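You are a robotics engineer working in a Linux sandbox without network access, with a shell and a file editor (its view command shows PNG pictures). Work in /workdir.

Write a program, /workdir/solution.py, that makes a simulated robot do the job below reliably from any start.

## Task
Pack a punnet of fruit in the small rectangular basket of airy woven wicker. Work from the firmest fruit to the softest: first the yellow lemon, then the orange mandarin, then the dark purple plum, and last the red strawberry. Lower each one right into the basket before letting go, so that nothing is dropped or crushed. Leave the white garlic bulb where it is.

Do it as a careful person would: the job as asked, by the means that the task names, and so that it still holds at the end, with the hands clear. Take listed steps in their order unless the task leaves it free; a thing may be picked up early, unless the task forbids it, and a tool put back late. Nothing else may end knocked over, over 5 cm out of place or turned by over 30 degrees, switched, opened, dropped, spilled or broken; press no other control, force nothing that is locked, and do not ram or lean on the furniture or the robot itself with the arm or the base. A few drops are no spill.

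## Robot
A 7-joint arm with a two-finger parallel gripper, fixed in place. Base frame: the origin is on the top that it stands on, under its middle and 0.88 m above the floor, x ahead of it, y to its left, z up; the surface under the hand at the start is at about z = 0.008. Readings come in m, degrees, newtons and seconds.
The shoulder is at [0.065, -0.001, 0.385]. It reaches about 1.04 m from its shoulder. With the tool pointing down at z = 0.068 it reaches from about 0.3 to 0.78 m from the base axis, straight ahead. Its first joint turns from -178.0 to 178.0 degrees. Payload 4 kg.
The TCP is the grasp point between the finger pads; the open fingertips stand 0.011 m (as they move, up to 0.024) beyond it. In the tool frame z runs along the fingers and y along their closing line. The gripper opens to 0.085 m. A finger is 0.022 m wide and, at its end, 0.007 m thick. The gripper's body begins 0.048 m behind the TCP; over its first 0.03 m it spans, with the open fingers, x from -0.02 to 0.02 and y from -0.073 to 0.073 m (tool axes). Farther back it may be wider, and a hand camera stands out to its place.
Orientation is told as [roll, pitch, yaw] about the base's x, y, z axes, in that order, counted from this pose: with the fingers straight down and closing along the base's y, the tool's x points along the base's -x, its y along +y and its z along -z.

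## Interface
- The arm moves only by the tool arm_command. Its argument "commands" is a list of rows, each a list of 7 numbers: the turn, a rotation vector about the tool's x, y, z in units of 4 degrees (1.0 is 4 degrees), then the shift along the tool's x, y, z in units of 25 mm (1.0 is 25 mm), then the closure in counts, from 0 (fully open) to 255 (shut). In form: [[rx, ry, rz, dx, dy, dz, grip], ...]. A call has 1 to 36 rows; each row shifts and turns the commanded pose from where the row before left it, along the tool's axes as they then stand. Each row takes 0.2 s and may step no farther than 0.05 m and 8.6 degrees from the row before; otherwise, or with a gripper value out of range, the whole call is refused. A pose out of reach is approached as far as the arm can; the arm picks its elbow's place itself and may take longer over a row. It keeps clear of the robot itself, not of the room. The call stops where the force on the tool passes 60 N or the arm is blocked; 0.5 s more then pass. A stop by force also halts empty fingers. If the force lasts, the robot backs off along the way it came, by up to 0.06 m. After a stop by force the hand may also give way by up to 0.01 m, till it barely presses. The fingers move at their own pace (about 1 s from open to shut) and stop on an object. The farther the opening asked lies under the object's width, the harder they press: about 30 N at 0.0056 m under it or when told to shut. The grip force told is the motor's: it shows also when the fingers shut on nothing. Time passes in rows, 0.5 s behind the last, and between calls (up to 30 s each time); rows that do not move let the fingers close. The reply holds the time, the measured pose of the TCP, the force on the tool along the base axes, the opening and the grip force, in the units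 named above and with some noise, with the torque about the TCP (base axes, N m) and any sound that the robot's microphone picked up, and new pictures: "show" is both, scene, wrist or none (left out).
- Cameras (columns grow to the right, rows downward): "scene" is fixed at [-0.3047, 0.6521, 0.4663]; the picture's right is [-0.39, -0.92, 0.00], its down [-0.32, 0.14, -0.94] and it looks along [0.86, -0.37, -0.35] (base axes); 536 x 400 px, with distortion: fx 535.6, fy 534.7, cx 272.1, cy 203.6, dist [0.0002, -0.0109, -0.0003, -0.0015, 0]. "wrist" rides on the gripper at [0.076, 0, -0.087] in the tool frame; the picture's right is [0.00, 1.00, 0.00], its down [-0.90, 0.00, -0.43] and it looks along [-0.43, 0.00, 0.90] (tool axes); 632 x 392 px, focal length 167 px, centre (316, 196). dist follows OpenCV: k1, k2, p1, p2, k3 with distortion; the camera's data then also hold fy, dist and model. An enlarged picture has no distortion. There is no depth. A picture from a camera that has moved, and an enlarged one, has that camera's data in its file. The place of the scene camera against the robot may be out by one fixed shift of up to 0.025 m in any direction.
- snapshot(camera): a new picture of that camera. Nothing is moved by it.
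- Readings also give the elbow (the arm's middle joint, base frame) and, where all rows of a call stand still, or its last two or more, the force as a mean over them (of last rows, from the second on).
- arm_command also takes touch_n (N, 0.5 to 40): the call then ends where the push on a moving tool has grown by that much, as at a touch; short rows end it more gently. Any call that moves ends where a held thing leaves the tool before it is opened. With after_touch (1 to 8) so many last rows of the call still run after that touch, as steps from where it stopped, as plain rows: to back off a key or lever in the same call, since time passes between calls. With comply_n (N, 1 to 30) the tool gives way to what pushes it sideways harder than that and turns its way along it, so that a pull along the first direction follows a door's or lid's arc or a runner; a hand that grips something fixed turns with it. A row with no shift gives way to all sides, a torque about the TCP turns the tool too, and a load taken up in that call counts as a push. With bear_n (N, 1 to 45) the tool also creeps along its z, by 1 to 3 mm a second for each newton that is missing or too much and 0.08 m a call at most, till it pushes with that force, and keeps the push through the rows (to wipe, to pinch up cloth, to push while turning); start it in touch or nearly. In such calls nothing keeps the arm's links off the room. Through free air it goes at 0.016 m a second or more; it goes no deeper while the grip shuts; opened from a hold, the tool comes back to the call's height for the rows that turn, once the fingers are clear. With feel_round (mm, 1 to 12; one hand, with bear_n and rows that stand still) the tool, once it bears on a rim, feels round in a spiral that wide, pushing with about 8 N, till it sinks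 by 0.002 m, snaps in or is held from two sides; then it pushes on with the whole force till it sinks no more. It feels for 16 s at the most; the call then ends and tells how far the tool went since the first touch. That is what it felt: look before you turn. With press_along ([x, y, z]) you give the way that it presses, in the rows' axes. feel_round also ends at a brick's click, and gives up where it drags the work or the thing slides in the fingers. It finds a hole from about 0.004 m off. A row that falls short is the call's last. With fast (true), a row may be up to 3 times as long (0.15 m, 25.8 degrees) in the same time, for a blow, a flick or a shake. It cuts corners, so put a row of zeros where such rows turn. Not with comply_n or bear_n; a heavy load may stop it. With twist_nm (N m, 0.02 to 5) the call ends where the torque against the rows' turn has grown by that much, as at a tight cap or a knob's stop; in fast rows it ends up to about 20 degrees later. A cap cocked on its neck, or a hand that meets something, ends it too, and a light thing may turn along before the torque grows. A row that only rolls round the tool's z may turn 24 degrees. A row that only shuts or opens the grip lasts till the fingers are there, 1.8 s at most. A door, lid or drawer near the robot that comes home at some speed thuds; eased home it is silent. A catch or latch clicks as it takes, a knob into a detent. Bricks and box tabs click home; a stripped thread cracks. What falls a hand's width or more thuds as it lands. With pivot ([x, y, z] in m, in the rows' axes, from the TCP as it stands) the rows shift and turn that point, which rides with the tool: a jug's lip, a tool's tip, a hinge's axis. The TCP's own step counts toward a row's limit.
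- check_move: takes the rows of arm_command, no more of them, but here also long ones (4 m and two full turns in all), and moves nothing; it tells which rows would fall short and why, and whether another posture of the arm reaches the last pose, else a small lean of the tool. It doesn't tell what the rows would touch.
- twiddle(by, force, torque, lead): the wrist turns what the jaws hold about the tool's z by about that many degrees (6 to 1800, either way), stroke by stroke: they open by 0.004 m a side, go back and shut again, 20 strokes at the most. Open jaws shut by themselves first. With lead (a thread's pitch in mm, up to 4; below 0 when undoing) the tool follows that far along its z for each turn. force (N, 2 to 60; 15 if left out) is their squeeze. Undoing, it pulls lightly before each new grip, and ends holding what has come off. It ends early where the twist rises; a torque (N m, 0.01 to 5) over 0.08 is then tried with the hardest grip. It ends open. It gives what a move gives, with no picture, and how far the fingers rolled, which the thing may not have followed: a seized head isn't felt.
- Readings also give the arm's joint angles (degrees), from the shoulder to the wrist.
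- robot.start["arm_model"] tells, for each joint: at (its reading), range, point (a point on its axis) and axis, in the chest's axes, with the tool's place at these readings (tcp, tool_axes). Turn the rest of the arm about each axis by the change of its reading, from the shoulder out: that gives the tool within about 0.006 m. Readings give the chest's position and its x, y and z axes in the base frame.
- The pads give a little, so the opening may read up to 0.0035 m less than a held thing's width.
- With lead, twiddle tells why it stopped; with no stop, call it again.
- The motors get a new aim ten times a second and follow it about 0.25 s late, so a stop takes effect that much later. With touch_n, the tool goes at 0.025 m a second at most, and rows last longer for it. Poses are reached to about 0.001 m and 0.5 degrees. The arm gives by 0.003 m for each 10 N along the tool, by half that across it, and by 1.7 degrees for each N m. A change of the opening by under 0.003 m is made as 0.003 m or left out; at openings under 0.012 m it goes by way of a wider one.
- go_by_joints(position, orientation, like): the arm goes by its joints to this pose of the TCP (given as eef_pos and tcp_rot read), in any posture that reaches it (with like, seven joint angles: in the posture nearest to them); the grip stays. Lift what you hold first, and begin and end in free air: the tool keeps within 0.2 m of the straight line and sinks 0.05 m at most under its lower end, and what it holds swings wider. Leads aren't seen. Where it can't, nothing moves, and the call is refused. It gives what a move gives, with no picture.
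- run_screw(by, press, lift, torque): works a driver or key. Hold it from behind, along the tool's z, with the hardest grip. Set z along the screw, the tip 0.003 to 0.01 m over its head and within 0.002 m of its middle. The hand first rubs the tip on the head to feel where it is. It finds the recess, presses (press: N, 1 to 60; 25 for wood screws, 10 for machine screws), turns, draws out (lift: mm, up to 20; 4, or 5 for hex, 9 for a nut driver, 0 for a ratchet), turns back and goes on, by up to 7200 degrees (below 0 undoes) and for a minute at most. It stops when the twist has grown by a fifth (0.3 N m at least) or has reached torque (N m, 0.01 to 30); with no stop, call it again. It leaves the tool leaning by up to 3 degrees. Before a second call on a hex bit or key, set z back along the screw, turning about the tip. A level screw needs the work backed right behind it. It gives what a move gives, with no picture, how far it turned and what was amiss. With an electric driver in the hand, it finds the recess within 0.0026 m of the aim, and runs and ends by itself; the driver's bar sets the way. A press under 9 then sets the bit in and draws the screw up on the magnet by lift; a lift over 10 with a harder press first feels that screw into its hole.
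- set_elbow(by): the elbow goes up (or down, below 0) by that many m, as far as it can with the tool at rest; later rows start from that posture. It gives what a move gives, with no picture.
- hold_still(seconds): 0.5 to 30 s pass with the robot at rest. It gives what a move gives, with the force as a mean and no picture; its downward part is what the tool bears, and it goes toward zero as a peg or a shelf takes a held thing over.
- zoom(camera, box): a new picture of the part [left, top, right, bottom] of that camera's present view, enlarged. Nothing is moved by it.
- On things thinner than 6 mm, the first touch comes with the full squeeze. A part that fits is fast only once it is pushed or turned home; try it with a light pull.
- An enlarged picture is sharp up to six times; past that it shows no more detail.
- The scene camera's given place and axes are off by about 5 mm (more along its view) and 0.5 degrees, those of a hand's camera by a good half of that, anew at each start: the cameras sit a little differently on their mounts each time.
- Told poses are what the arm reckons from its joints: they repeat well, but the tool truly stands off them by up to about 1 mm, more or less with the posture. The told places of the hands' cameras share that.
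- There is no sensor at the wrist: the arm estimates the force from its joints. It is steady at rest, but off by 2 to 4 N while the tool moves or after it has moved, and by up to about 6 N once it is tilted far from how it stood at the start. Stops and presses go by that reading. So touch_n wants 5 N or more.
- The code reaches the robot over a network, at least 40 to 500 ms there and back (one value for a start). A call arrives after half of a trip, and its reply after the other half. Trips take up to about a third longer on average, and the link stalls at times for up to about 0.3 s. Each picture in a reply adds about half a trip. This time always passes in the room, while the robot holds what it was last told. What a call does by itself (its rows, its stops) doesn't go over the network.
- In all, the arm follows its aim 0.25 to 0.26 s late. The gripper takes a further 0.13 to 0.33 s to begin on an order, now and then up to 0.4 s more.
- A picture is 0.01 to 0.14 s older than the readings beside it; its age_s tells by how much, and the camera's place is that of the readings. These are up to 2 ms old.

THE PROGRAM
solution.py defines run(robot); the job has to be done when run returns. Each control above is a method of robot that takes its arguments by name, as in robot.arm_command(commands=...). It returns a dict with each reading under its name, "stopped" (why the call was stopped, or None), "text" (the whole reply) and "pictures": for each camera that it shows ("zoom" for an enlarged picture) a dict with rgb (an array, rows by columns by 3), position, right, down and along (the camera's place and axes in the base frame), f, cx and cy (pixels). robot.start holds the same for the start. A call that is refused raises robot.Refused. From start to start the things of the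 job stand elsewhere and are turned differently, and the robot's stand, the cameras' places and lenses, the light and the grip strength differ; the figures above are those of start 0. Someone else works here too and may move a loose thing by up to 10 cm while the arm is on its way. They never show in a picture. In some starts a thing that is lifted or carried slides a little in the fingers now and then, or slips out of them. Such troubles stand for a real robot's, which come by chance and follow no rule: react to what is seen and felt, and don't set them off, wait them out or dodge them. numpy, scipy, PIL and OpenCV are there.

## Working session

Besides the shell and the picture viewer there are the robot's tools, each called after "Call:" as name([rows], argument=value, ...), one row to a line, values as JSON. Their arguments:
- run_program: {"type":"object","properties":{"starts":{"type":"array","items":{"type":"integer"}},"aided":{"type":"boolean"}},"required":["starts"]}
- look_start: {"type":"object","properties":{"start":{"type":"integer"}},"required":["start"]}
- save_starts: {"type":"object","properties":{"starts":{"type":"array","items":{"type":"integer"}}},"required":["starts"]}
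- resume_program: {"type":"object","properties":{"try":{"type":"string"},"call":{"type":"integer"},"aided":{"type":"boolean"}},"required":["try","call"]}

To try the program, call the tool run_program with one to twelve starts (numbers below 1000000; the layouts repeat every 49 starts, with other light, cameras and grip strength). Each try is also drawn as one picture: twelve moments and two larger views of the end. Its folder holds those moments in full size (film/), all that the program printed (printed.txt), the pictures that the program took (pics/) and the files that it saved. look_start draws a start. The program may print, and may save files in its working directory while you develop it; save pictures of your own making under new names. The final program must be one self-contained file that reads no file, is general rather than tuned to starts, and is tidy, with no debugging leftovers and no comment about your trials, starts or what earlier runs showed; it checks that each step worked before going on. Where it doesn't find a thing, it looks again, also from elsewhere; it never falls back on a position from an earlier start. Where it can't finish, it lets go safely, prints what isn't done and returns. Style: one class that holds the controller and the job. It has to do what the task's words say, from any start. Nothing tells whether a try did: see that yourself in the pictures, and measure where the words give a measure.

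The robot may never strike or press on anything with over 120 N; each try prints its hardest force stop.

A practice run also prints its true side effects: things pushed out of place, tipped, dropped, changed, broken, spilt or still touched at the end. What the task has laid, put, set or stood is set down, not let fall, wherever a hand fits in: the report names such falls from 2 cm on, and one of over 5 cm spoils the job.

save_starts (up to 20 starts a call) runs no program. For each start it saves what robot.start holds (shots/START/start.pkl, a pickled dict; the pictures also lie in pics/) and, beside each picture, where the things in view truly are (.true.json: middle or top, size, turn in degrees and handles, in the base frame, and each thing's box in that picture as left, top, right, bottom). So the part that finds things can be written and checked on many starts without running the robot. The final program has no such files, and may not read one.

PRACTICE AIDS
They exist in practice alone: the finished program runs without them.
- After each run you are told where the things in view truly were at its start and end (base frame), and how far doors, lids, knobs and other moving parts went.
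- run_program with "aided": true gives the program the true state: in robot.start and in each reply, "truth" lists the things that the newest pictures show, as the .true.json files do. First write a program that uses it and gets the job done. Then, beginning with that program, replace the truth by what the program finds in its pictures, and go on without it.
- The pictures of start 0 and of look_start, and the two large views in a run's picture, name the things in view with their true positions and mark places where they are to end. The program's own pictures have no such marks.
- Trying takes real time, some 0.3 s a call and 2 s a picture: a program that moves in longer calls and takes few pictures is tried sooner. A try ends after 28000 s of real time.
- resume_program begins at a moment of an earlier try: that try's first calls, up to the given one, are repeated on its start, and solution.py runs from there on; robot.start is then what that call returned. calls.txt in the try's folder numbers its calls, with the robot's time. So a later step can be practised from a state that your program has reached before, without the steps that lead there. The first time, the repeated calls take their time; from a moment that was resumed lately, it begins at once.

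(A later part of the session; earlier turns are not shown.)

```bash
cd /workdir; ls; ls dev; wc -l dev/prog.py; sed -n 1,420p dev/prog.py
```

```text
dev
pics
runs
shots
solution.py
start0
base.py
build.py
core.py
core_aided.py
counter
ed.py
errs
hood.py
kin.py
layout.py
logs.py
mont.py
off.py
probe.py
prog.py
trace.py
tri.py
v0.py
vision.py
vision_old.py
vision_truth.py
x1.py
x10.py
x11.py
x12.py
x13.py
x14.py
x15.py
x16.py
x2.py
x3.py
x4.py
x5.py
x6.py
x7.py
x8.py
x9.py
1131 dev/prog.py
"""Pack a lemon, a mandarin, a plum and a strawberry into a wicker basket, firmest first.

A pose is a 6-vector: the TCP's place (m), the hand's lean (a level rotation vector, rad)
and its yaw (rad). A basket is (x, y, heading). All places are in the base frame.
"""
from collections import namedtuple

import cv2
import numpy as np
from scipy.optimize import least_squares
from scipy.spatial.transform import Rotation

# radii: half length, width and height (m); outline: the ellipsoid that looks most like it (m);
# hues: ranges of its colours (deg), with their least saturation and their chroma in the shade;
# depth: how far the fingertips reach past its middle (m);
# under: how far under its width the jaws are asked to close (m). Much more would crush it; with
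# much less the jaws take it for empty air and push through with all their force;
# slot: its place along and across the basket (m), and the hand's turn, roll and pitch there (deg).
Kind = namedtuple("Kind", "radii outline hues saturation chroma depth under slot")
Body = namedtuple("Body", "centre axes")
Post = namedtuple("Post", "centre radius top")
View = namedtuple("View", "rgb origin axes focal centre covered")

FRUIT = {
    "lemon": Kind(np.array([0.0425, 0.029, 0.028]), np.array([0.0385, 0.0275, 0.027]),
                  [(34, 62)], 0.55, 70, 0.013, 0.007, (-0.072, 0.0, 0, -17, 0)),
    "mandarin": Kind(np.array([0.031, 0.031, 0.023]), np.array([0.0303, 0.0303, 0.0275]),
                     [(10, 31)], 0.6, 50, 0.011, 0.007, (0.064, -0.014, 0, 13, 0)),
    "plum": Kind(np.array([0.0255, 0.024, 0.0265]), np.array([0.0247, 0.0232, 0.0275]),
                 [(255, 355)], 0.35, 5, 0.013, 0.0075, (0.005, 0.020, 14, 0, 6)),
    "strawberry": Kind(np.array([0.0145, 0.013, 0.0135]), np.array([0.0136, 0.0124, 0.0142]),
                       [(-8, 11), (60, 140)], 0.5, 10, 0.009, 0.0053, (-0.006, -0.025, 0, 0, 0)),
}

BASKET_HALF = np.array([0.125, 0.055])
BASKET_CORNER = 0.015
BASKET_WALL = 0.004
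BASKET_RIM = 0.070
VESSELS = {"mug": (0.036, 0.108), "glass": (0.022, 0.063)}  # the rim's radius and level

# The fixed kitchen: the counter's middle and half size, the drainboard's level, the back wall,
# and the highest TCP level at which the arm passes under the hood over the corner, with its
# elbow swung out to the left by so much.
COUNTER, COUNTER_HALF = np.array([0.43, 0.42]), np.array([0.29, 0.40])
BOARD_Z = 0.008
WALL_X = 0.724
LOW_Z = 0.17
SWING = np.radians(68)

STAGE = np.array([0.27, 0.43, 0.32])
SURVEY = np.array([0.45, 0.37, 0.38, 0.0, 0.0, np.pi])
SURVEY_JOINTS = np.array([77.0, 53.0, 86.0, 67.0, -53.0, 101.0, -8.0])
SURVEY_SHIFTS = [(0.0, 0.0, 0.0), (-0.11, 0.02, -0.03), (0.0, 0.17, -0.08), (-0.1, 0.18, -0.1)]
RESTING = [0.02, 0.02, 0.0003]  # the doubt about the place of a fruit that lies at a known level
MAX_OPENING = 0.085
DOWN = np.diag([-1.0, 1.0, -1.0])
UP = np.array([0.0, 0.0, 1.0])


class PunnetPacker:
    """The robot's controller and the packing job. A step that goes wrong raises RuntimeError."""

    def __init__(self, robot):
        self.robot = robot
        self.state = robot.start
        self.opening = MAX_OPENING
        self.random = np.random.default_rng(0)

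        model = robot.start["arm_model"]
        joints = np.array(model["point"] + [model["tcp"]]) + robot.start["chest position"]
        self.shoulder = joints[1]
        self.upper_arm, self.forearm, self.hand_length = np.linalg.norm(
            np.diff(joints[[1, 3, 5, 7]], axis=0), axis=1)

        self.basket = None
        self.slot_signs = None
        self.posts = {}
        self.fruit = {}
        self.packed = []
        self.held = None
        self.in_hand = None
        self.shown_in_hand = None
        self.taken_from = None

        self.mount_error = np.zeros(3)
        tool, view = self.axes(self.pose), self.view_of(robot.start["pictures"]["wrist"])
        self.tool_view = view._replace(origin=(view.origin - self.pose[:3]) @ tool,
                                       axes=tool.T @ view.axes)

    # ------------------------------------------------------------------ geometry

    @staticmethod
    def wrap(angle):
        return (angle + np.pi) % (2 * np.pi) - np.pi

    @staticmethod
    def unit(vector):
        return vector / np.maximum(np.linalg.norm(vector, axis=-1, keepdims=True), 1e-12)

    @staticmethod
    def spin(yaw):
        return Rotation.from_rotvec(np.multiply.outer(yaw, UP)).as_matrix()

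    def axes(self, pose):
        """The tool's axes, as columns, for one pose or many."""
        lean = Rotation.from_rotvec(pose[..., 3:] * [1, 1, 0]).as_matrix()
        return lean @ self.spin(pose[..., 5]) @ DOWN

    def pose_of(self, place, axes):
        fingers = axes[..., 2]
        lean = self.unit(np.cross(fingers, UP)) * np.arccos(np.clip(-fingers[..., 2:], -1, 1))
        level = Rotation.from_rotvec(-lean).as_matrix() @ axes @ DOWN
        yaw = np.arctan2(level[..., 1, 0], level[..., 0, 0])
        return np.concatenate([place, lean[..., :2], yaw[..., None]], axis=-1)

    @property
    def pose(self):
        turn = Rotation.from_euler("xyz", self.state["tcp_rot"], degrees=True).as_matrix()
        return self.pose_of(np.array(self.state["eef_pos"]), turn @ DOWN)

    def backed(self, pose, distance):
        """The pose drawn back along the fingers."""
        moved = pose.copy()
        moved[..., :3] -= self.axes(pose)[..., 2] * np.asarray(distance)[..., None]
        return moved

    def raised(self, pose, height):
        """The pose drawn back along the fingers till the TCP is at that height."""
        return self.backed(pose, (pose[..., 2] - height) / self.axes(pose)[..., 2, 2])

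    def in_basket_frame(self, points):
        return (points - [*self.basket[:2], 0.0]) @ self.spin(self.basket[2])

    def from_basket_frame(self, points):
        return points @ self.spin(self.basket[2]).T + [*self.basket[:2], 0.0]

    def inside_basket(self, point):
        return bool(np.all(np.abs(self.in_basket_frame(point)[:2]) < BASKET_HALF))

    # ------------------------------------------------------------------ the arm

    def arm_frame(self, pose):
        """The wrist's place and distance, and the axes out to it, to the left and up."""
        wrist = self.backed(pose, self.hand_length)[..., :3]
        span = np.linalg.norm(wrist - self.shoulder, axis=-1, keepdims=True)
        out = (wrist - self.shoulder) / span
        left = self.unit(np.cross(UP, out))
        return wrist, span, out, left, np.cross(out, left)

    def swing(self):
        """How far the elbow is swung out to the left, about the line from shoulder to wrist."""
        _, _, _, left, up = self.arm_frame(self.pose)
        elbow = np.array(self.state["elbow"]) - self.shoulder
        return np.arctan2(elbow @ left, elbow @ up)

    def elbow_at(self, pose, swing):
        _, span, out, left, up = self.arm_frame(pose)
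        along = (span ** 2 + self.upper_arm ** 2 - self.forearm ** 2) / (2 * span)
        aside = np.sqrt(np.maximum(self.upper_arm ** 2 - along ** 2, 0.0))
        return self.shoulder + along * out + aside * (np.cos(swing) * up + np.sin(swing) * left)

    def last_joint(self, pose, swing=SWING):
        """The angle that the arm's last joint takes at a pose."""
        axes = self.axes(pose)
        forearm = self.arm_frame(pose)[0] - self.elbow_at(pose, swing)
        hinge = np.cross(forearm, axes[..., 2])
        return np.arctan2(np.sum(hinge * axes[..., 0], -1), -np.sum(hinge * axes[..., 1], -1))

    def strain(self, pose):
        """Zero where the arm takes a pose with ease; grows near the ends of its reach and joints."""
        span = self.arm_frame(pose)[1][..., 0]
        joint = self.last_joint(pose)
        too_far = np.maximum(span - (self.upper_arm + self.forearm - 0.014), 0.0)
        too_near = np.maximum(0.28 - span, 0.0)
        twisted = np.maximum(joint - np.radians(150), 0) + np.maximum(-joint - np.radians(160), 0)
        return too_far + too_near + 0.03 * twisted

    def counts(self):
        return int(np.clip(round(255 * (1 - self.opening / MAX_OPENING)), 0, 255))

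    def command(self, rows, **options):
        self.state = self.robot.arm_command(commands=np.asarray(rows, float).tolist(), **options)
        if self.held and (self.state["stopped"] or not self.grips()):
            self.rest()
            self.confirm_hold()

    def rest(self, seconds=0.5):
        self.state = self.robot.hold_still(seconds=seconds)

    @staticmethod
    def line(start, goal, step=0.03):
        """Poses one row apart from start to goal."""
        change = goal - start
        turn = np.linalg.norm(change[3:5]) + abs(change[5])
        count = int(np.ceil(max(np.linalg.norm(change[:3]) / step, turn / np.radians(7.5), 1)))
        return start + np.linspace(0, 1, count + 1)[1:, None] * change

    def follow(self, path, **options):
        """Run along the poses; returns why the arm stopped, or None."""
        for first in range(0, len(path), 30):
            poses = np.vstack([self.pose, path[first:first + 30]])
            axes = self.axes(poses)
            back = axes[:-1].transpose(0, 2, 1)
            turns = Rotation.from_matrix(back @ axes[1:]).as_rotvec(degrees=True) / 4
            shifts = np.einsum("nij,nj->ni", back, np.diff(poses[:, :3], axis=0)) / 0.025
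            if np.linalg.norm(turns[0]) > 2.1 or np.linalg.norm(shifts[0]) > 1.95:
                return "it fell short"
            grip = np.full((len(turns), 1), self.counts())
            self.command(np.hstack([turns, shifts, grip]), **options)
            if self.state["stopped"]:
                return self.state["stopped"]
        return None

    def off_by(self, goal):
        """The way from the present pose to the goal, turning the short way round."""
        change = goal - self.pose
        change[5] = self.wrap(change[5])
        return change

    def move(self, goal, step=0.03, **options):
        """Go straight to a pose nearby; returns why the arm stopped, or None."""
        return self.follow(self.line(self.pose, self.pose + self.off_by(goal), step), **options)

    def arrive(self, goal):
        """Go straight to a pose in free air, and make sure of it."""
        for _ in range(3):
            change = self.off_by(goal)
            if np.linalg.norm(change[:3]) < 0.0015 and np.linalg.norm(change[3:]) < 0.012:
                return
            stopped = self.move(goal)
            if stopped:
                raise RuntimeError(f"the arm was stopped: {stopped}")
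        if np.linalg.norm(self.off_by(goal)[:3]) > 0.005:
            raise RuntimeError("a pose was out of reach")

    def feel_down(self, goal, step):
        """Go gently to a pose; False if something is in the way."""
        for _ in range(4):
            before = np.array(self.state["force"])
            if not self.move(goal, step, touch_n=6.0):
                return True
            left = np.linalg.norm(self.off_by(goal)[:3])
            if left < 0.002:
                return True
            if np.linalg.norm(self.state["force"] - before) > 3.5:
                return False
        return False

    def keep_elbow_out(self):
        """Restore the elbow's swing, here or else in mid counter, where it has more room."""
        for place in (None, SURVEY[:2]):
            if abs(self.swing() - SWING) < np.radians(9):
                return
            if place is not None:
                self.travel(np.r_[place, self.pose[2], 0.0, 0.0, self.pose[5]])
            rise = self.elbow_at(self.pose, SWING)[2] - self.elbow_at(self.pose, self.swing())[2]
            if abs(rise) > 0.015:
                self.state = self.robot.set_elbow(by=float(rise))

    def travel(self, goal):
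        """Cross the counter: over what stands on it, under the hood, turning away from the wall."""
        start, goal = self.pose, goal.copy()
        joint_now = np.radians(self.state["joint angles"][6])
        joint_turn = self.last_joint(goal) - joint_now
        goal[5] = start[5] + joint_turn - self.wrap(joint_turn - (goal[5] - start[5]))

        paths = [self.path_over(start, goal, self.travel_height() + extra, WALL_X - off_wall)
                 for extra in (0.0, VESSELS["mug"][1] - BASKET_RIM) for off_wall in (0.0, 0.13)]
        stopped = self.follow(next(filter(self.is_free, paths), paths[-1]))
        if stopped:
            raise RuntimeError(f"the arm was stopped: {stopped}")
        self.arrive(goal)

    def path_over(self, start, goal, level, farthest):
        stops = [start]
        for end in (start, goal):
            over = self.raised(end, max(min(end[2], LOW_Z), level))
            over[0] = min(over[0], farthest)
            stops.append(over)
        stops.append(goal)
        return np.vstack([self.line(a, b) for a, b in zip(stops, stops[1:])
                          if np.abs(a - b).max() > 0.002] or [goal])

    def is_free(self, path):
        room = self.room_clearance(self.placed_points(path, self.hand_and_load()))
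        return room.min() > min(0.015, room[0] - 0.002, room[-1] - 0.002)

    def travel_height(self):
        """The TCP level at which the fingers and their load pass over the basket and the fruit."""
        hang = 0.025
        if self.held:
            hang = max(hang, self.in_hand.centre[2] + FRUIT[self.held].radii[1] + 0.004)
        return BASKET_RIM + 0.018 + hang

    def take_posture(self):
        """Leave the hood behind, then go to the survey pose with the elbow swung out to the left."""
        away = self.pose
        away[5] += (np.arctan2(STAGE[1], STAGE[0]) - np.arctan2(away[1], away[0])
                    - 0.5 * np.radians(self.state["joint angles"][6]))
        away[:3] = STAGE
        self.arrive(away)
        like = SURVEY_JOINTS.copy()
        if self.state["joint angles"][1] < 0:
            like[:3] = like[0] - 180, -like[1], like[2] - 180
        angles = Rotation.from_matrix(self.axes(SURVEY) @ DOWN).as_euler("xyz", degrees=True)
        self.state = self.robot.go_by_joints(
            position=SURVEY[:3].tolist(), orientation=angles.tolist(), like=like.tolist())
        if self.state["stopped"] or self.swing() < SWING / 2:
            raise RuntimeError("the elbow did not swing out")

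    # ------------------------------------------------------------------ the gripper

    @staticmethod
    def tip_reach(opening):
        """How far the fingertips stand beyond the TCP."""
        return np.sqrt(0.0572 ** 2 - (opening / 2 - 0.005) ** 2) - 0.032

    def set_opening(self, opening):
        """Drive the fingers to an opening and wait till they are there or rest on something."""
        self.opening = float(np.clip(opening, 0.0, MAX_OPENING))
        self.state = self.robot.arm_command(commands=[[0, 0, 0, 0, 0, 0, self.counts()]])
        for _ in range(4):
            width = self.state["grip_width"]
            if abs(width - self.opening) < 0.001 and self.state["grasp_force"] < 1.0:
                return
            self.rest()
            if abs(self.state["grip_width"] - width) < 0.0003:
                return

    def grips(self):
        return self.state["grasp_force"] > 1.5

    def squeeze(self, name, width):
        """Close on a fruit in one go, since each further closing would add to the dent."""
        self.set_opening(width - FRUIT[name].under)
        self.rest()
        return self.grips()

    def confirm_hold(self):
        """Make sure that the fruit is still in the hand, by feel or else by sight."""
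        if not self.grips() and self.see_hold() is None:
            name, self.held = self.held, None
            self.rest(1.5)
            raise RuntimeError(f"the {name} slipped out of the fingers")

    # ------------------------------------------------------------------ clearances

    def hand_points(self, opening):
        """Points on the hand's skin, in the tool frame."""
        half, tip = opening / 2, self.tip_reach(opening)
        # Along a finger's back: out from the pad, up from the tip, half its width.
        edge = np.array([(0, 0, 11), (7, 0, 11), (12.5, 5, 9), (14.5, 35, 9), (15.6, 39, 11),
                         (21, 42, 13.5), (28, 45, 13.5), (32, 51, 13.5), (32, 57, 13.5),
                         (max(36, 66.5 - 1000 * half), 98, 13.5)]) / 1000
        run = np.r_[0, np.cumsum(np.linalg.norm(np.diff(edge[:, :2], axis=0), axis=1))]
        marks = np.union1d(run, np.arange(0.0, run[-1], 0.007))
        finger = [[np.interp(mark, run, column) for column in edge.T] for mark in marks]
        finger += [(0.007, up, 0.011) for up in (0.01, 0.02, 0.03)]
        finger += [(0.008, up, 0.018) for up in (0.043, 0.055, 0.07)]
        points = [(x * wide, y * (half + out), tip - up)
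                  for out, up, wide in finger for x in (-1, 1) for y in (-1, 1)]
        for x_range, wide, z_range in (((-0.055, -0.03), 0.02, (-0.075, -0.12)),
                                       ((0.06, 0.097), 0.018, (-0.075, -0.11)),
                                       ((0.03, 0.077), 0.047, (-0.14, -0.165))):
            points += [(x, y, z) for x in x_range for y in (-wide, wide) for z in z_range]
        points += [(0.046 * np.cos(a), 0.046 * np.sin(a), z)
                   for a in np.arange(8) * np.pi / 4 for z in (-0.1, -0.2, -0.31)]
        return np.array(points)

    @staticmethod
    def skin(name, body, count=100):
        """Points spread evenly over a fruit."""
        index = np.arange(count) + 0.5
        z, angle = 1 - 2 * index / count, 2.39996 * index
        ball = np.column_stack([np.sqrt(1 - z * z) * np.cos(angle),
                                np.sqrt(1 - z * z) * np.sin(angle), z])
        return body.centre + (ball * FRUIT[name].radii) @ body.axes.T

    def hand_and_load(self):
        points = self.hand_points(self.opening)
        return np.vstack([points, self.skin(self.held, self.in_hand)]) if self.held else points

    def placed_points(self, poses, points, sweep=(0.0,)):
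        """Tool-frame points at each pose, and on the way in along the fingers."""
        swept = np.vstack([points - back * UP for back in sweep])
        return swept @ self.axes(poses).transpose(0, 2, 1) + poses[:, None, :3]

    @staticmethod
    def prism_distance(outside, above):
        """Signed distance from an upright prism, given those from its outline and its top."""
        return np.where((outside > 0) & (above > 0), np.hypot(outside, above),
                        np.maximum(outside, above))

    def outline_distance(self, points):
        """Signed level distance from the basket's outline, positive outside."""
        over = np.abs(self.in_basket_frame(points)[..., :2]) - (BASKET_HALF - BASKET_CORNER)
        along, across = over[..., 0], over[..., 1]
        return self.prism_distance(along, across) - BASKET_CORNER

    def basket_clearance(self, points, inside):
        outline = self.outline_distance(points)
        level = -outline - BASKET_WALL if inside else outline
        return self.prism_distance(level, points[..., 2] - BASKET_RIM).min(-1)

    def room_clearance(self, points):
        distance = WALL_X - points[..., 0]
        for post in self.posts.values():
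            level = np.linalg.norm(points[..., :2] - post.centre, axis=-1) - post.radius
            distance = np.minimum(distance, self.prism_distance(level, points[..., 2] - post.top))
        return distance.min(-1)

    def fruit_clearance(self, points, but):
        least = np.full(len(points), 0.1)
        for name, body in self.fruit.items():
            if name != but and np.linalg.norm(points[:, 0] - body.centre, axis=1).min() < 0.2:
                radii = FRUIT[name].radii + 0.0005
                scaled = (points - body.centre) @ (body.axes / radii)
                size = np.linalg.norm(scaled, axis=-1)
                distance = size * (size - 1) / np.linalg.norm(scaled / radii, axis=-1)
                least = np.minimum(least, distance.min(-1))
```

```bash
cd /workdir; sed -n 420,800p dev/prog.py
```

```text
                least = np.minimum(least, distance.min(-1))
        return least

    @staticmethod
    def soft_least(values, softness=0.0015):
        return -softness * np.logaddexp.reduce(-np.array(values) / softness, axis=0)

    # ------------------------------------------------------------------ planning

    @staticmethod
    def half_height(name, axes):
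        return np.linalg.norm(axes[..., 2, :] * FRUIT[name].radii, axis=-1)

    @staticmethod
    def width_along(name, body, direction):
        return 2 * np.linalg.norm(direction @ body.axes * FRUIT[name].radii, axis=-1)

    def grasp_poses(self, name, turns):
        """The hand round a fruit, for each of these leans and yaws."""
        kind, body = FRUIT[name], self.fruit[name]
        poses = np.hstack([np.tile(body.centre, (len(turns), 1)), turns])
        return self.backed(poses, self.tip_reach(2 * kind.radii[1]) - kind.depth)

    def plan_grasp(self, name, shunned=()):
        """The pose to take a fruit from, and the opening to come in with."""
        kind, body = FRUIT[name], self.fruit[name]
        outward = np.arctan2(*(body.centre - self.shoulder)[1::-1])
        leans = [(size * np.sin(outward + way), -size * np.cos(outward + way))
                 for size, way in [(np.radians(size), 0.0) for size in range(0, 46, 3)]
                 + [(0.25, way) for way in np.arange(1, 8) * np.pi / 4]]
        if name == "lemon":
            length = np.arctan2(body.axes[1, 0], body.axes[0, 0])
            yaws = length + np.radians([-16, -8, 0, 8, 16, 164, 172, 180, 188, 196])
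        else:
            yaws = self.pose[5] + np.radians(np.arange(0, 360, 10))
        poses = self.grasp_poses(name, np.array([(*lean, yaw) for lean in leans for yaw in yaws]))
        axes = self.axes(poses)
        widths = self.width_along(name, body, axes[..., 1])
        inside = self.inside_basket(body.centre)
        ground = body.centre[2] - self.half_height(name, body.axes)
        strain = self.strain(poses) + self.strain(self.raised(poses, self.hover_height(name)))
        cost = (3 * strain + 0.012 * np.linalg.norm(poses[:, 3:5], axis=1)
                + 0.02 * np.abs(axes[:, 2, 1])
                + 0.0006 * np.abs(self.last_joint(poses) - np.radians(self.state["joint angles"][6])))
        cost += {"lemon": 0.03, "plum": 0.03}.get(name, 0.0) * np.abs(axes[..., 1] @ body.axes[:, 0])
        for pose in shunned:
            cost += 0.02 * np.cos(poses[:, 5] - pose[5]) ** 8

        options = []
        for gap in (0.014, 0.007):
            opening = 2 * kind.radii[1] + gap
            points = self.placed_points(poses, self.hand_points(opening), (0.0, 0.015, 0.04))
            clear = self.soft_least([
                np.full(len(poses), 0.014), self.fruit_clearance(points, name),
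                self.basket_clearance(points, inside), self.room_clearance(points) - 0.008,
                0.006 + 3 * (points[..., 2].min(-1) - ground - 0.002)])
            total = cost - clear + 6 * np.maximum(0.002 - clear, 0.0) - 0.6 * gap
            best = np.argmin(total)
            options.append((total[best], clear[best], poses[best], widths[best] + gap))
        _, clear, pose, opening = min(options, key=lambda option: option[0])
        if clear < -0.006 or self.strain(pose) > 0.012:
            raise RuntimeError(f"there is no way to get at the {name}")
        return pose, opening

    def hover_height(self, name):
        return max(self.fruit[name].centre[2] + 0.1, BASKET_RIM + 0.05)

    def plan_basket_view(self):
        """A pose over the basket, the fingers along its length, from which the camera sees it."""
        poses, cost = [], []
        for yaw in self.basket[2] + np.array([-0.5, 0.5]) * np.pi:
            ahead = self.spin(yaw)[:, 0]
            for shift in np.arange(0.075, -0.06, -0.015):
                for lean in (0.0, 0.2):
                    poses.append([*(self.basket[:2] + shift * ahead[:2]), 0.155,
                                  lean * ahead[1], -lean * ahead[0], yaw])
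                    cost.append(-0.05 * shift + 0.002 * lean - 0.003 * (ahead[0] + ahead[1]))
        poses = np.array(poses)
        room = self.room_clearance(self.placed_points(poses, self.hand_and_load()))
        return poses[np.argmin(cost + 0.3 * self.strain(poses) - np.minimum(room, 0.025))]

    def slot_for(self, name):
        """The fruit's usual place in the basket, with the plum's side towards the wall."""
        along, across, turn, roll, pitch = FRUIT[name].slot
        end, side = self.slot_signs
        return np.array([end * along, side * across,
                         *np.radians([end * side * turn, end * roll, side * pitch])])

    def release_poses(self, choices, flip):
        """The hand's poses that stand the held fruit on the basket's floor at these choices."""
        along, across, turn, roll, pitch = choices.T
        tilt = Rotation.from_euler("xyz", np.column_stack([roll, pitch, turn - np.pi / 2]))
        axes = self.spin(self.basket[2]) @ tilt.as_matrix() @ self.spin(flip) @ DOWN
        fruit_axes = axes @ self.in_hand.axes
        height = BASKET_WALL + self.half_height(self.held, fruit_axes)
        centres = self.from_basket_frame(np.column_stack([along, across, height]))
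        return self.pose_of(centres - axes @ self.in_hand.centre, axes), fruit_axes

    def plan_release(self):
        """The pose that sets the held fruit down with most room, and how much room that is."""
        name = self.held
        slot = self.slot_for(name)
        flip = np.pi * (np.cos(self.pose[5] - self.basket[2] + np.pi / 2) < 0)
        hand = self.hand_points(self.release_opening())
        load = self.skin(name, self.in_hand)

        def judge(choices):
            poses, fruit_axes = self.release_poses(choices, flip)
            fingers = self.placed_points(poses, hand, (0.0, 0.012, 0.03))
            fruit = self.placed_points(poses, load, (0.0, 0.015, 0.035))
            clear = self.soft_least([
                self.basket_clearance(fingers, True), self.fruit_clearance(fingers, name),
                self.basket_clearance(fruit, True) + 0.002, self.fruit_clearance(fruit, name) + 0.002,
                self.room_clearance(fingers) - 0.005,
                0.008 + 3 * (fingers[..., 2].min(-1) - BASKET_WALL - 0.003)], 0.0008)
            stray = np.linalg.norm(choices[:, :2] - slot[:2], axis=1)
            cost = (np.logaddexp(0, (0.007 - clear) / 0.001) * 0.001
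                    + 0.6 * np.minimum(stray, 0.008) * (name != "strawberry") + 0.03 * stray
                    + 0.002 * np.linalg.norm(choices[:, 2:] - slot[2:], axis=1)
                    + 0.012 * (1 - fruit_axes[:, 2, 2]) + self.strain(poses))
            return cost, clear, poses

        span = np.array([0.09, 0.035, 1.2, 0.35, 0.4])
        results = [self.search(judge, slot, 0.2 * span, span)]
        if results[0][1] < 0.003:
            seeds = self.random.uniform(-span, span, (1500, 5)) * [1, 1, 1, 0.7, 0.5]
            costs = np.concatenate([judge(part)[0] for part in np.split(seeds, 6)])
            results += [self.search(judge, seeds[index], 0.15 * span, span)
                        for index in np.argsort(costs)[:4]]
        _, clear, pose = min(results, key=lambda result: result[0])
        return pose, clear

    def search(self, judge, mean, spread, span):
        """Cross-entropy search for the cheapest choice within the span."""
        best = mean
        for _ in range(14):
            choices = np.clip(mean + spread * self.random.standard_normal((90, len(mean))), -span, span)
            choices[0] = best
            verdict = judge(choices)
            order = np.argsort(verdict[0])
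            best, elite = choices[order[0]], choices[order[:12]]
            mean, spread = elite.mean(0), 0.5 * spread + 0.5 * elite.std(0)
        return [part[order[0]] for part in verdict]

    def release_opening(self):
        return self.state["grip_width"] + 0.0065

    # ------------------------------------------------------------------ pictures

    @staticmethod
    def corners(half):
        return np.array([(x, y, z) for x in (-1, 1) for y in (-1, 1) for z in (-1, 1)]) * half

    @staticmethod
    def project(view, points):
        """The pixels at which points show."""
        seen = (points - view.origin) @ view.axes
        return view.focal * seen[..., :2] / np.maximum(seen[..., 2:], 0.005) + view.centre

    @staticmethod
    def sample(image, pixels):
        """An image's values at these pixels; not a number outside it."""
        spots = pixels.reshape(-1, pixels.shape[-2], 2).astype(np.float32)
        values = cv2.remap(image, spots, None, cv2.INTER_LINEAR, borderValue=(np.nan,) * 4)
        return values.reshape(pixels.shape[:-1] + image.shape[2:])

    def photograph(self, points=None):
        """A picture from the hand's camera, enlarged to frame the points if any are given."""
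        if points is None:
            return self.view_of(self.robot.snapshot(camera="wrist")["pictures"]["wrist"])
        wide, tool = self.tool_view, self.axes(self.pose)
        pixels = self.project(wide, (points - self.pose[:3]) @ tool)
        frame = np.array(wide.rgb.shape[1::-1])
        low = np.clip(pixels.min(0), 0, frame - 40)
        box = np.r_[low, np.clip(pixels.max(0), low + 40, frame)].astype(int).tolist()
        return self.view_of(self.robot.zoom(camera="wrist", box=box)["pictures"]["zoom"])

    def view_of(self, picture):
        """A picture with its camera's data, and which of its pixels the hand covers."""
        tool = self.axes(self.pose)
        view = View(picture["rgb"].astype(np.float32),
                    picture["position"] + tool @ self.mount_error,
                    np.column_stack([picture["right"], picture["down"], picture["along"]]),
                    picture["f"], np.array([picture["cx"], picture["cy"]]) - 0.5,
                    np.zeros(picture["rgb"].shape[:2], np.uint8))
        hand = self.hand_points(self.state["grip_width"])
        hand = hand[(np.abs(hand[:, 0]) < 0.02) & (hand[:, 2] > -0.09)]
        palm = self.corners([0.02, 0.07, 0.025]) - [0.0, 0.0, 0.072]
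        for side in (-1, 1):
            finger = hand[side * hand[:, 1] > 0]
            pad = finger[:, 2] > finger[:, 2].max() - 0.044
            knuckle = finger[:, 2] < finger[:, 2].max() - 0.036
            for part in (finger[pad], finger[knuckle], palm):
                self.cover(view, self.pose[:3] + part @ tool.T)
        return view

    def cover(self, view, points):
        """Mark the part of a picture that a convex thing covers."""
        pixels = np.clip(self.project(view, points), -5000, 5000).astype(np.int32)
        hull = cv2.convexHull(pixels)
        cv2.fillConvexPoly(view.covered, hull, 1)
        cv2.polylines(view.covered, [hull], True, 1, max(int(0.02 * view.focal), 1))

    def without_load(self, view):
        if self.held:
            self.cover(view, self.skin(self.held, self.held_body()))
        return view

    @staticmethod
    def uncovered(view, image):
        return np.where(view.covered, np.nan, image).astype(np.float32)

    @staticmethod
    def blur(image, sigma):
        return cv2.GaussianBlur(image, (0, 0), sigma)

    @staticmethod
    def level_grid(middle, half, step, level, heading=0.0):
        """Points on a level plane, in rows and columns round the middle."""
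        along, across = np.meshgrid(*[np.arange(-round(size / step), round(size / step) + 1) * step
                                      for size in half], indexing="ij")
        cos, sin = np.cos(heading), np.sin(heading)
        return np.stack([middle[0] + cos * along - sin * across,
                         middle[1] + sin * along + cos * across, np.full(along.shape, level)], -1)

    def calibrate(self):
        """Find how the camera truly sits on the hand, from the edges of the open finger pads."""
        half, tip = self.state["grip_width"] / 2, self.tip_reach(self.state["grip_width"])
        ends = [(x, y, tip) for x in np.linspace(-0.007, 0.007, 10) for y in (-half, half)]
        sides = [(-0.011, y, tip - up) for up in np.linspace(0.006, 0.023, 10) for y in (-half, half)]
        tool = self.axes(self.pose)
        points = self.pose[:3] + np.array(ends + sides) @ tool.T
        outward = np.repeat([tool[:, 2], -tool[:, 0]], 20, axis=0)
        view = self.photograph(np.vstack([points + corner for corner in self.corners(0.012)]))
        best = np.zeros(3)
        for step, reach in ((0.0012, 12), (0.0004, 4), (0.0001, 5)):
            light = np.sqrt(self.blur(view.rgb.mean(2), max(5 * step * view.focal, 1.0)) + 10)
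            steps = np.arange(-reach, reach + 1) * step
            errors = best + np.stack(np.meshgrid(steps, steps, steps), -1).reshape(-1, 3)
            shifted = points - (errors @ tool.T)[:, None]
            outside, inside = (self.sample(light, self.project(view, shifted + way * outward))
                               for way in (max(step, 0.0004), -max(step, 0.0004)))
            contrast = np.nan_to_num(outside - inside).reshape(len(errors), 2, 10, 2).mean(2)
            score = np.sqrt(np.maximum(contrast, 0)).mean((1, 2))
            best = errors[np.argmax(score)]
        sharp = contrast[np.argmax(score)].min() > 1.5
        if sharp:
            self.mount_error += best
        return sharp

    # ------------------------------------------------------------------ finding the fruit

    def colour_map(self, view, name):
        """From zero to one, how much each pixel has the fruit's colour."""
        kind = FRUIT[name]
        hue, saturation, value = cv2.split(cv2.cvtColor(self.blur(view.rgb, 1.0), cv2.COLOR_RGB2HSV))
        match = np.any([(hue - first) % 360 < last - first for first, last in kind.hues], axis=0)
        return (match & (saturation > kind.saturation)) * np.minimum(saturation * value / kind.chroma, 1)

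    def spot_fruit(self, view, name, middle, half, level):
        """Where a patch of the fruit's colour and size lies within the area, and how well it fits."""
        radii = FRUIT[name].radii
        step = radii[1] / 10
        grid = self.level_grid(middle, np.ones(2) * half + 2 * radii[0], step, level + radii[2])
        colour = self.sample(self.uncovered(view, self.colour_map(view, name)), self.project(view, grid))
        seen = np.isfinite(colour).astype(np.float32)
        colour = np.nan_to_num(colour)
        distance = np.hypot(*np.mgrid[-30:31, -30:31]) * step
        shares = []
        for zone in (distance < radii[1], np.abs(distance - 1.75 * radii[0]) < 0.25 * radii[0]):
            zone = zone.astype(np.float32) / zone.sum()
            visible = cv2.filter2D(seen, -1, zone, borderType=cv2.BORDER_CONSTANT)
            shares.append(cv2.filter2D(colour, -1, zone, borderType=cv2.BORDER_CONSTANT)
                          / np.maximum(visible, 0.75))
        score = self.blur(shares[0] - 2 * shares[1], 2.0)
        score[np.any(np.abs(grid[..., :2] - middle[:2]) > half, axis=-1)] = 0
        best = np.unravel_index(np.argmax(score), score.shape)
        return grid[best], score[best]

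    @staticmethod
    def miss(name, body, origins, rays):
        """How far sight lines pass outside a fruit's skin."""
        shrink = body.axes / FRUIT[name].outline
        start, way = (origins - body.centre) @ shrink, rays @ shrink
        nearest = start - way * (np.sum(start * way, -1) / np.sum(way * way, -1))[:, None]
        size = np.linalg.norm(nearest, axis=-1)
        return (size - 1) * size / np.linalg.norm(nearest / FRUIT[name].outline, axis=-1)

    def trace_fruit(self, view, name, body, reach):
        """Sight lines along the fruit's edge, sought within reach of its expected outline."""
        stretch = body.axes * FRUIT[name].outline
        eye = np.linalg.solve(stretch, view.origin - body.centre)
        first = self.unit(np.cross(eye, [0.3, 0.8, 0.1]))
        angles = np.linspace(0, 2 * np.pi, 72, endpoint=False)[:, None]
        ring = np.cos(angles) * first + np.sin(angles) * np.cross(self.unit(eye), first)
        ring = eye / (eye @ eye) + np.sqrt(1 - 1 / (eye @ eye)) * ring
        outward = self.unit(ring @ np.linalg.inv(stretch))
        offsets = np.linspace(-reach, reach, 41)
        points = (body.centre + ring @ stretch.T)[:, None] + offsets[:, None] * outward[:, None]

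        pixel = np.linalg.norm(view.origin - body.centre) / view.focal
        root = np.sqrt(self.blur(view.rgb, max(0.7, reach / 15 / pixel)) + 4)
        vivid = self.uncovered(view, root.max(2) - 2 * root.min(2))
        span = max(pixel, 0.0005, reach / 10) * outward[:, None]
        edges = (self.sample(vivid, self.project(view, points - span))
                 - self.sample(vivid, self.project(view, points + span)))
        clear = np.isfinite(edges[:, 12:29]).all(1)
        edges = np.nan_to_num(edges)
        peaks = np.argmax(edges * (1 - 0.5 * (offsets / reach) ** 2), axis=1)
        lines = np.arange(len(points))
        weights = np.clip(edges[lines, peaks] / 2.0, 0, 1) * clear * (peaks % 40 > 0)
        return np.column_stack([np.tile(view.origin, (len(lines), 1)),
                                self.unit(points[lines, peaks] - view.origin), weights])

    def fit_fruit(self, view, name, guess, doubt, earlier=()):
        """The fruit's place and turn from its outlines, given a guess and its doubt along each axis."""
        def body_at(change):
            return Body(guess.centre + change[:3], self.spin(change[3]) @ guess.axes)

        def errors(change, lines):
            misses = self.miss(name, body_at(change), lines[:, :3], lines[:, 3:6]) / 0.001
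            soft = misses / (1 + misses ** 2) ** 0.25
            return np.r_[0.5 * lines[:, 6] * soft, change[:3] / doubt, 0.1 * change[3]]

        change = np.zeros(4)
        for reach in (0.008, 0.005, 0.003):
            outline = self.trace_fruit(view, name, body_at(change), reach)
            change = least_squares(errors, change, x_scale=[0.001, 0.001, 0.001, 0.2],
                                   args=(np.vstack([outline, *earlier]),), max_nfev=20).x
        misses = self.miss(name, body_at(change), outline[:, :3], outline[:, 3:6])
        return body_at(change), outline, np.mean(outline[:, 6] / (1 + (misses / 0.002) ** 4))

    def find_fruit(self, view, name, middle, half, level=BOARD_Z):
        """The fruit lying at that level within an area of a picture, or None."""
        centre, colour = self.spot_fruit(view, name, middle, half, level)
        if colour < 0.2:
            return None
        fits = [self.fit_fruit(view, name, Body(centre, self.spin(heading)), RESTING)
                for heading in np.radians([0, 60, 120])]
        body, _, sharpness = max(fits, key=lambda fit: fit[2])
        return body if sharpness > 0.45 and colour * sharpness > 0.22 else None

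    def notice_fruit(self, view, names, middle, half, level=BOARD_Z):
        """Update those of these fruits that show in an area, and tell which ones do."""
        view, seen = view._replace(covered=view.covered.copy()), []
        for name in names:
            body = self.find_fruit(view, name, middle, half, level)
            if body is not None:
                self.fruit[name] = body
                self.cover(view, self.skin(name, body))
                seen.append(name)
        return seen

    def look_at_fruit(self, name, outlines):
        """Measure a fruit anew, adding to its outlines; returns how far it has moved."""
        old, reach = self.fruit[name], FRUIT[name].radii[0] + 0.02
        level = old.centre[2] - FRUIT[name].radii[2]
        view = self.photograph(old.centre + self.corners(reach))
        body = self.find_fruit(view, name, old.centre, reach, level)
        if body is None:
            del self.fruit[name]
            raise RuntimeError(f"the {name} is not where it was")
        moved = np.linalg.norm(body.centre - old.centre)
        if moved > 0.005:
            outlines.clear()
        fitted, outline, _ = self.fit_fruit(view, name, body, [0.02, 0.02, 0.01], outlines)
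        if not outlines or abs(fitted.centre[2] - body.centre[2]) < 0.0055:
            fitted, outline, _ = self.fit_fruit(view, name, body, RESTING, outlines)
        self.fruit[name] = fitted
        outlines.append(outline)
        return moved

    def measured_width(self, name, outline):
        """A fruit's width between the pads, from its outline as seen from here."""
        kind, centre = FRUIT[name], self.fruit[name].centre
        starts, rays = np.hsplit(outline[outline[:, 6] > 0.5, :6], 2)
        edge = starts + rays * np.sum((centre - starts) * rays, 1, keepdims=True)
        across = np.sort(edge @ self.axes(self.pose)[:, 1])
        width = across[-2] - across[1] + 2 * (kind.radii[1] - kind.outline[1])
        return np.clip(width, 2 * kind.radii[1], 2 * kind.radii.max())
```

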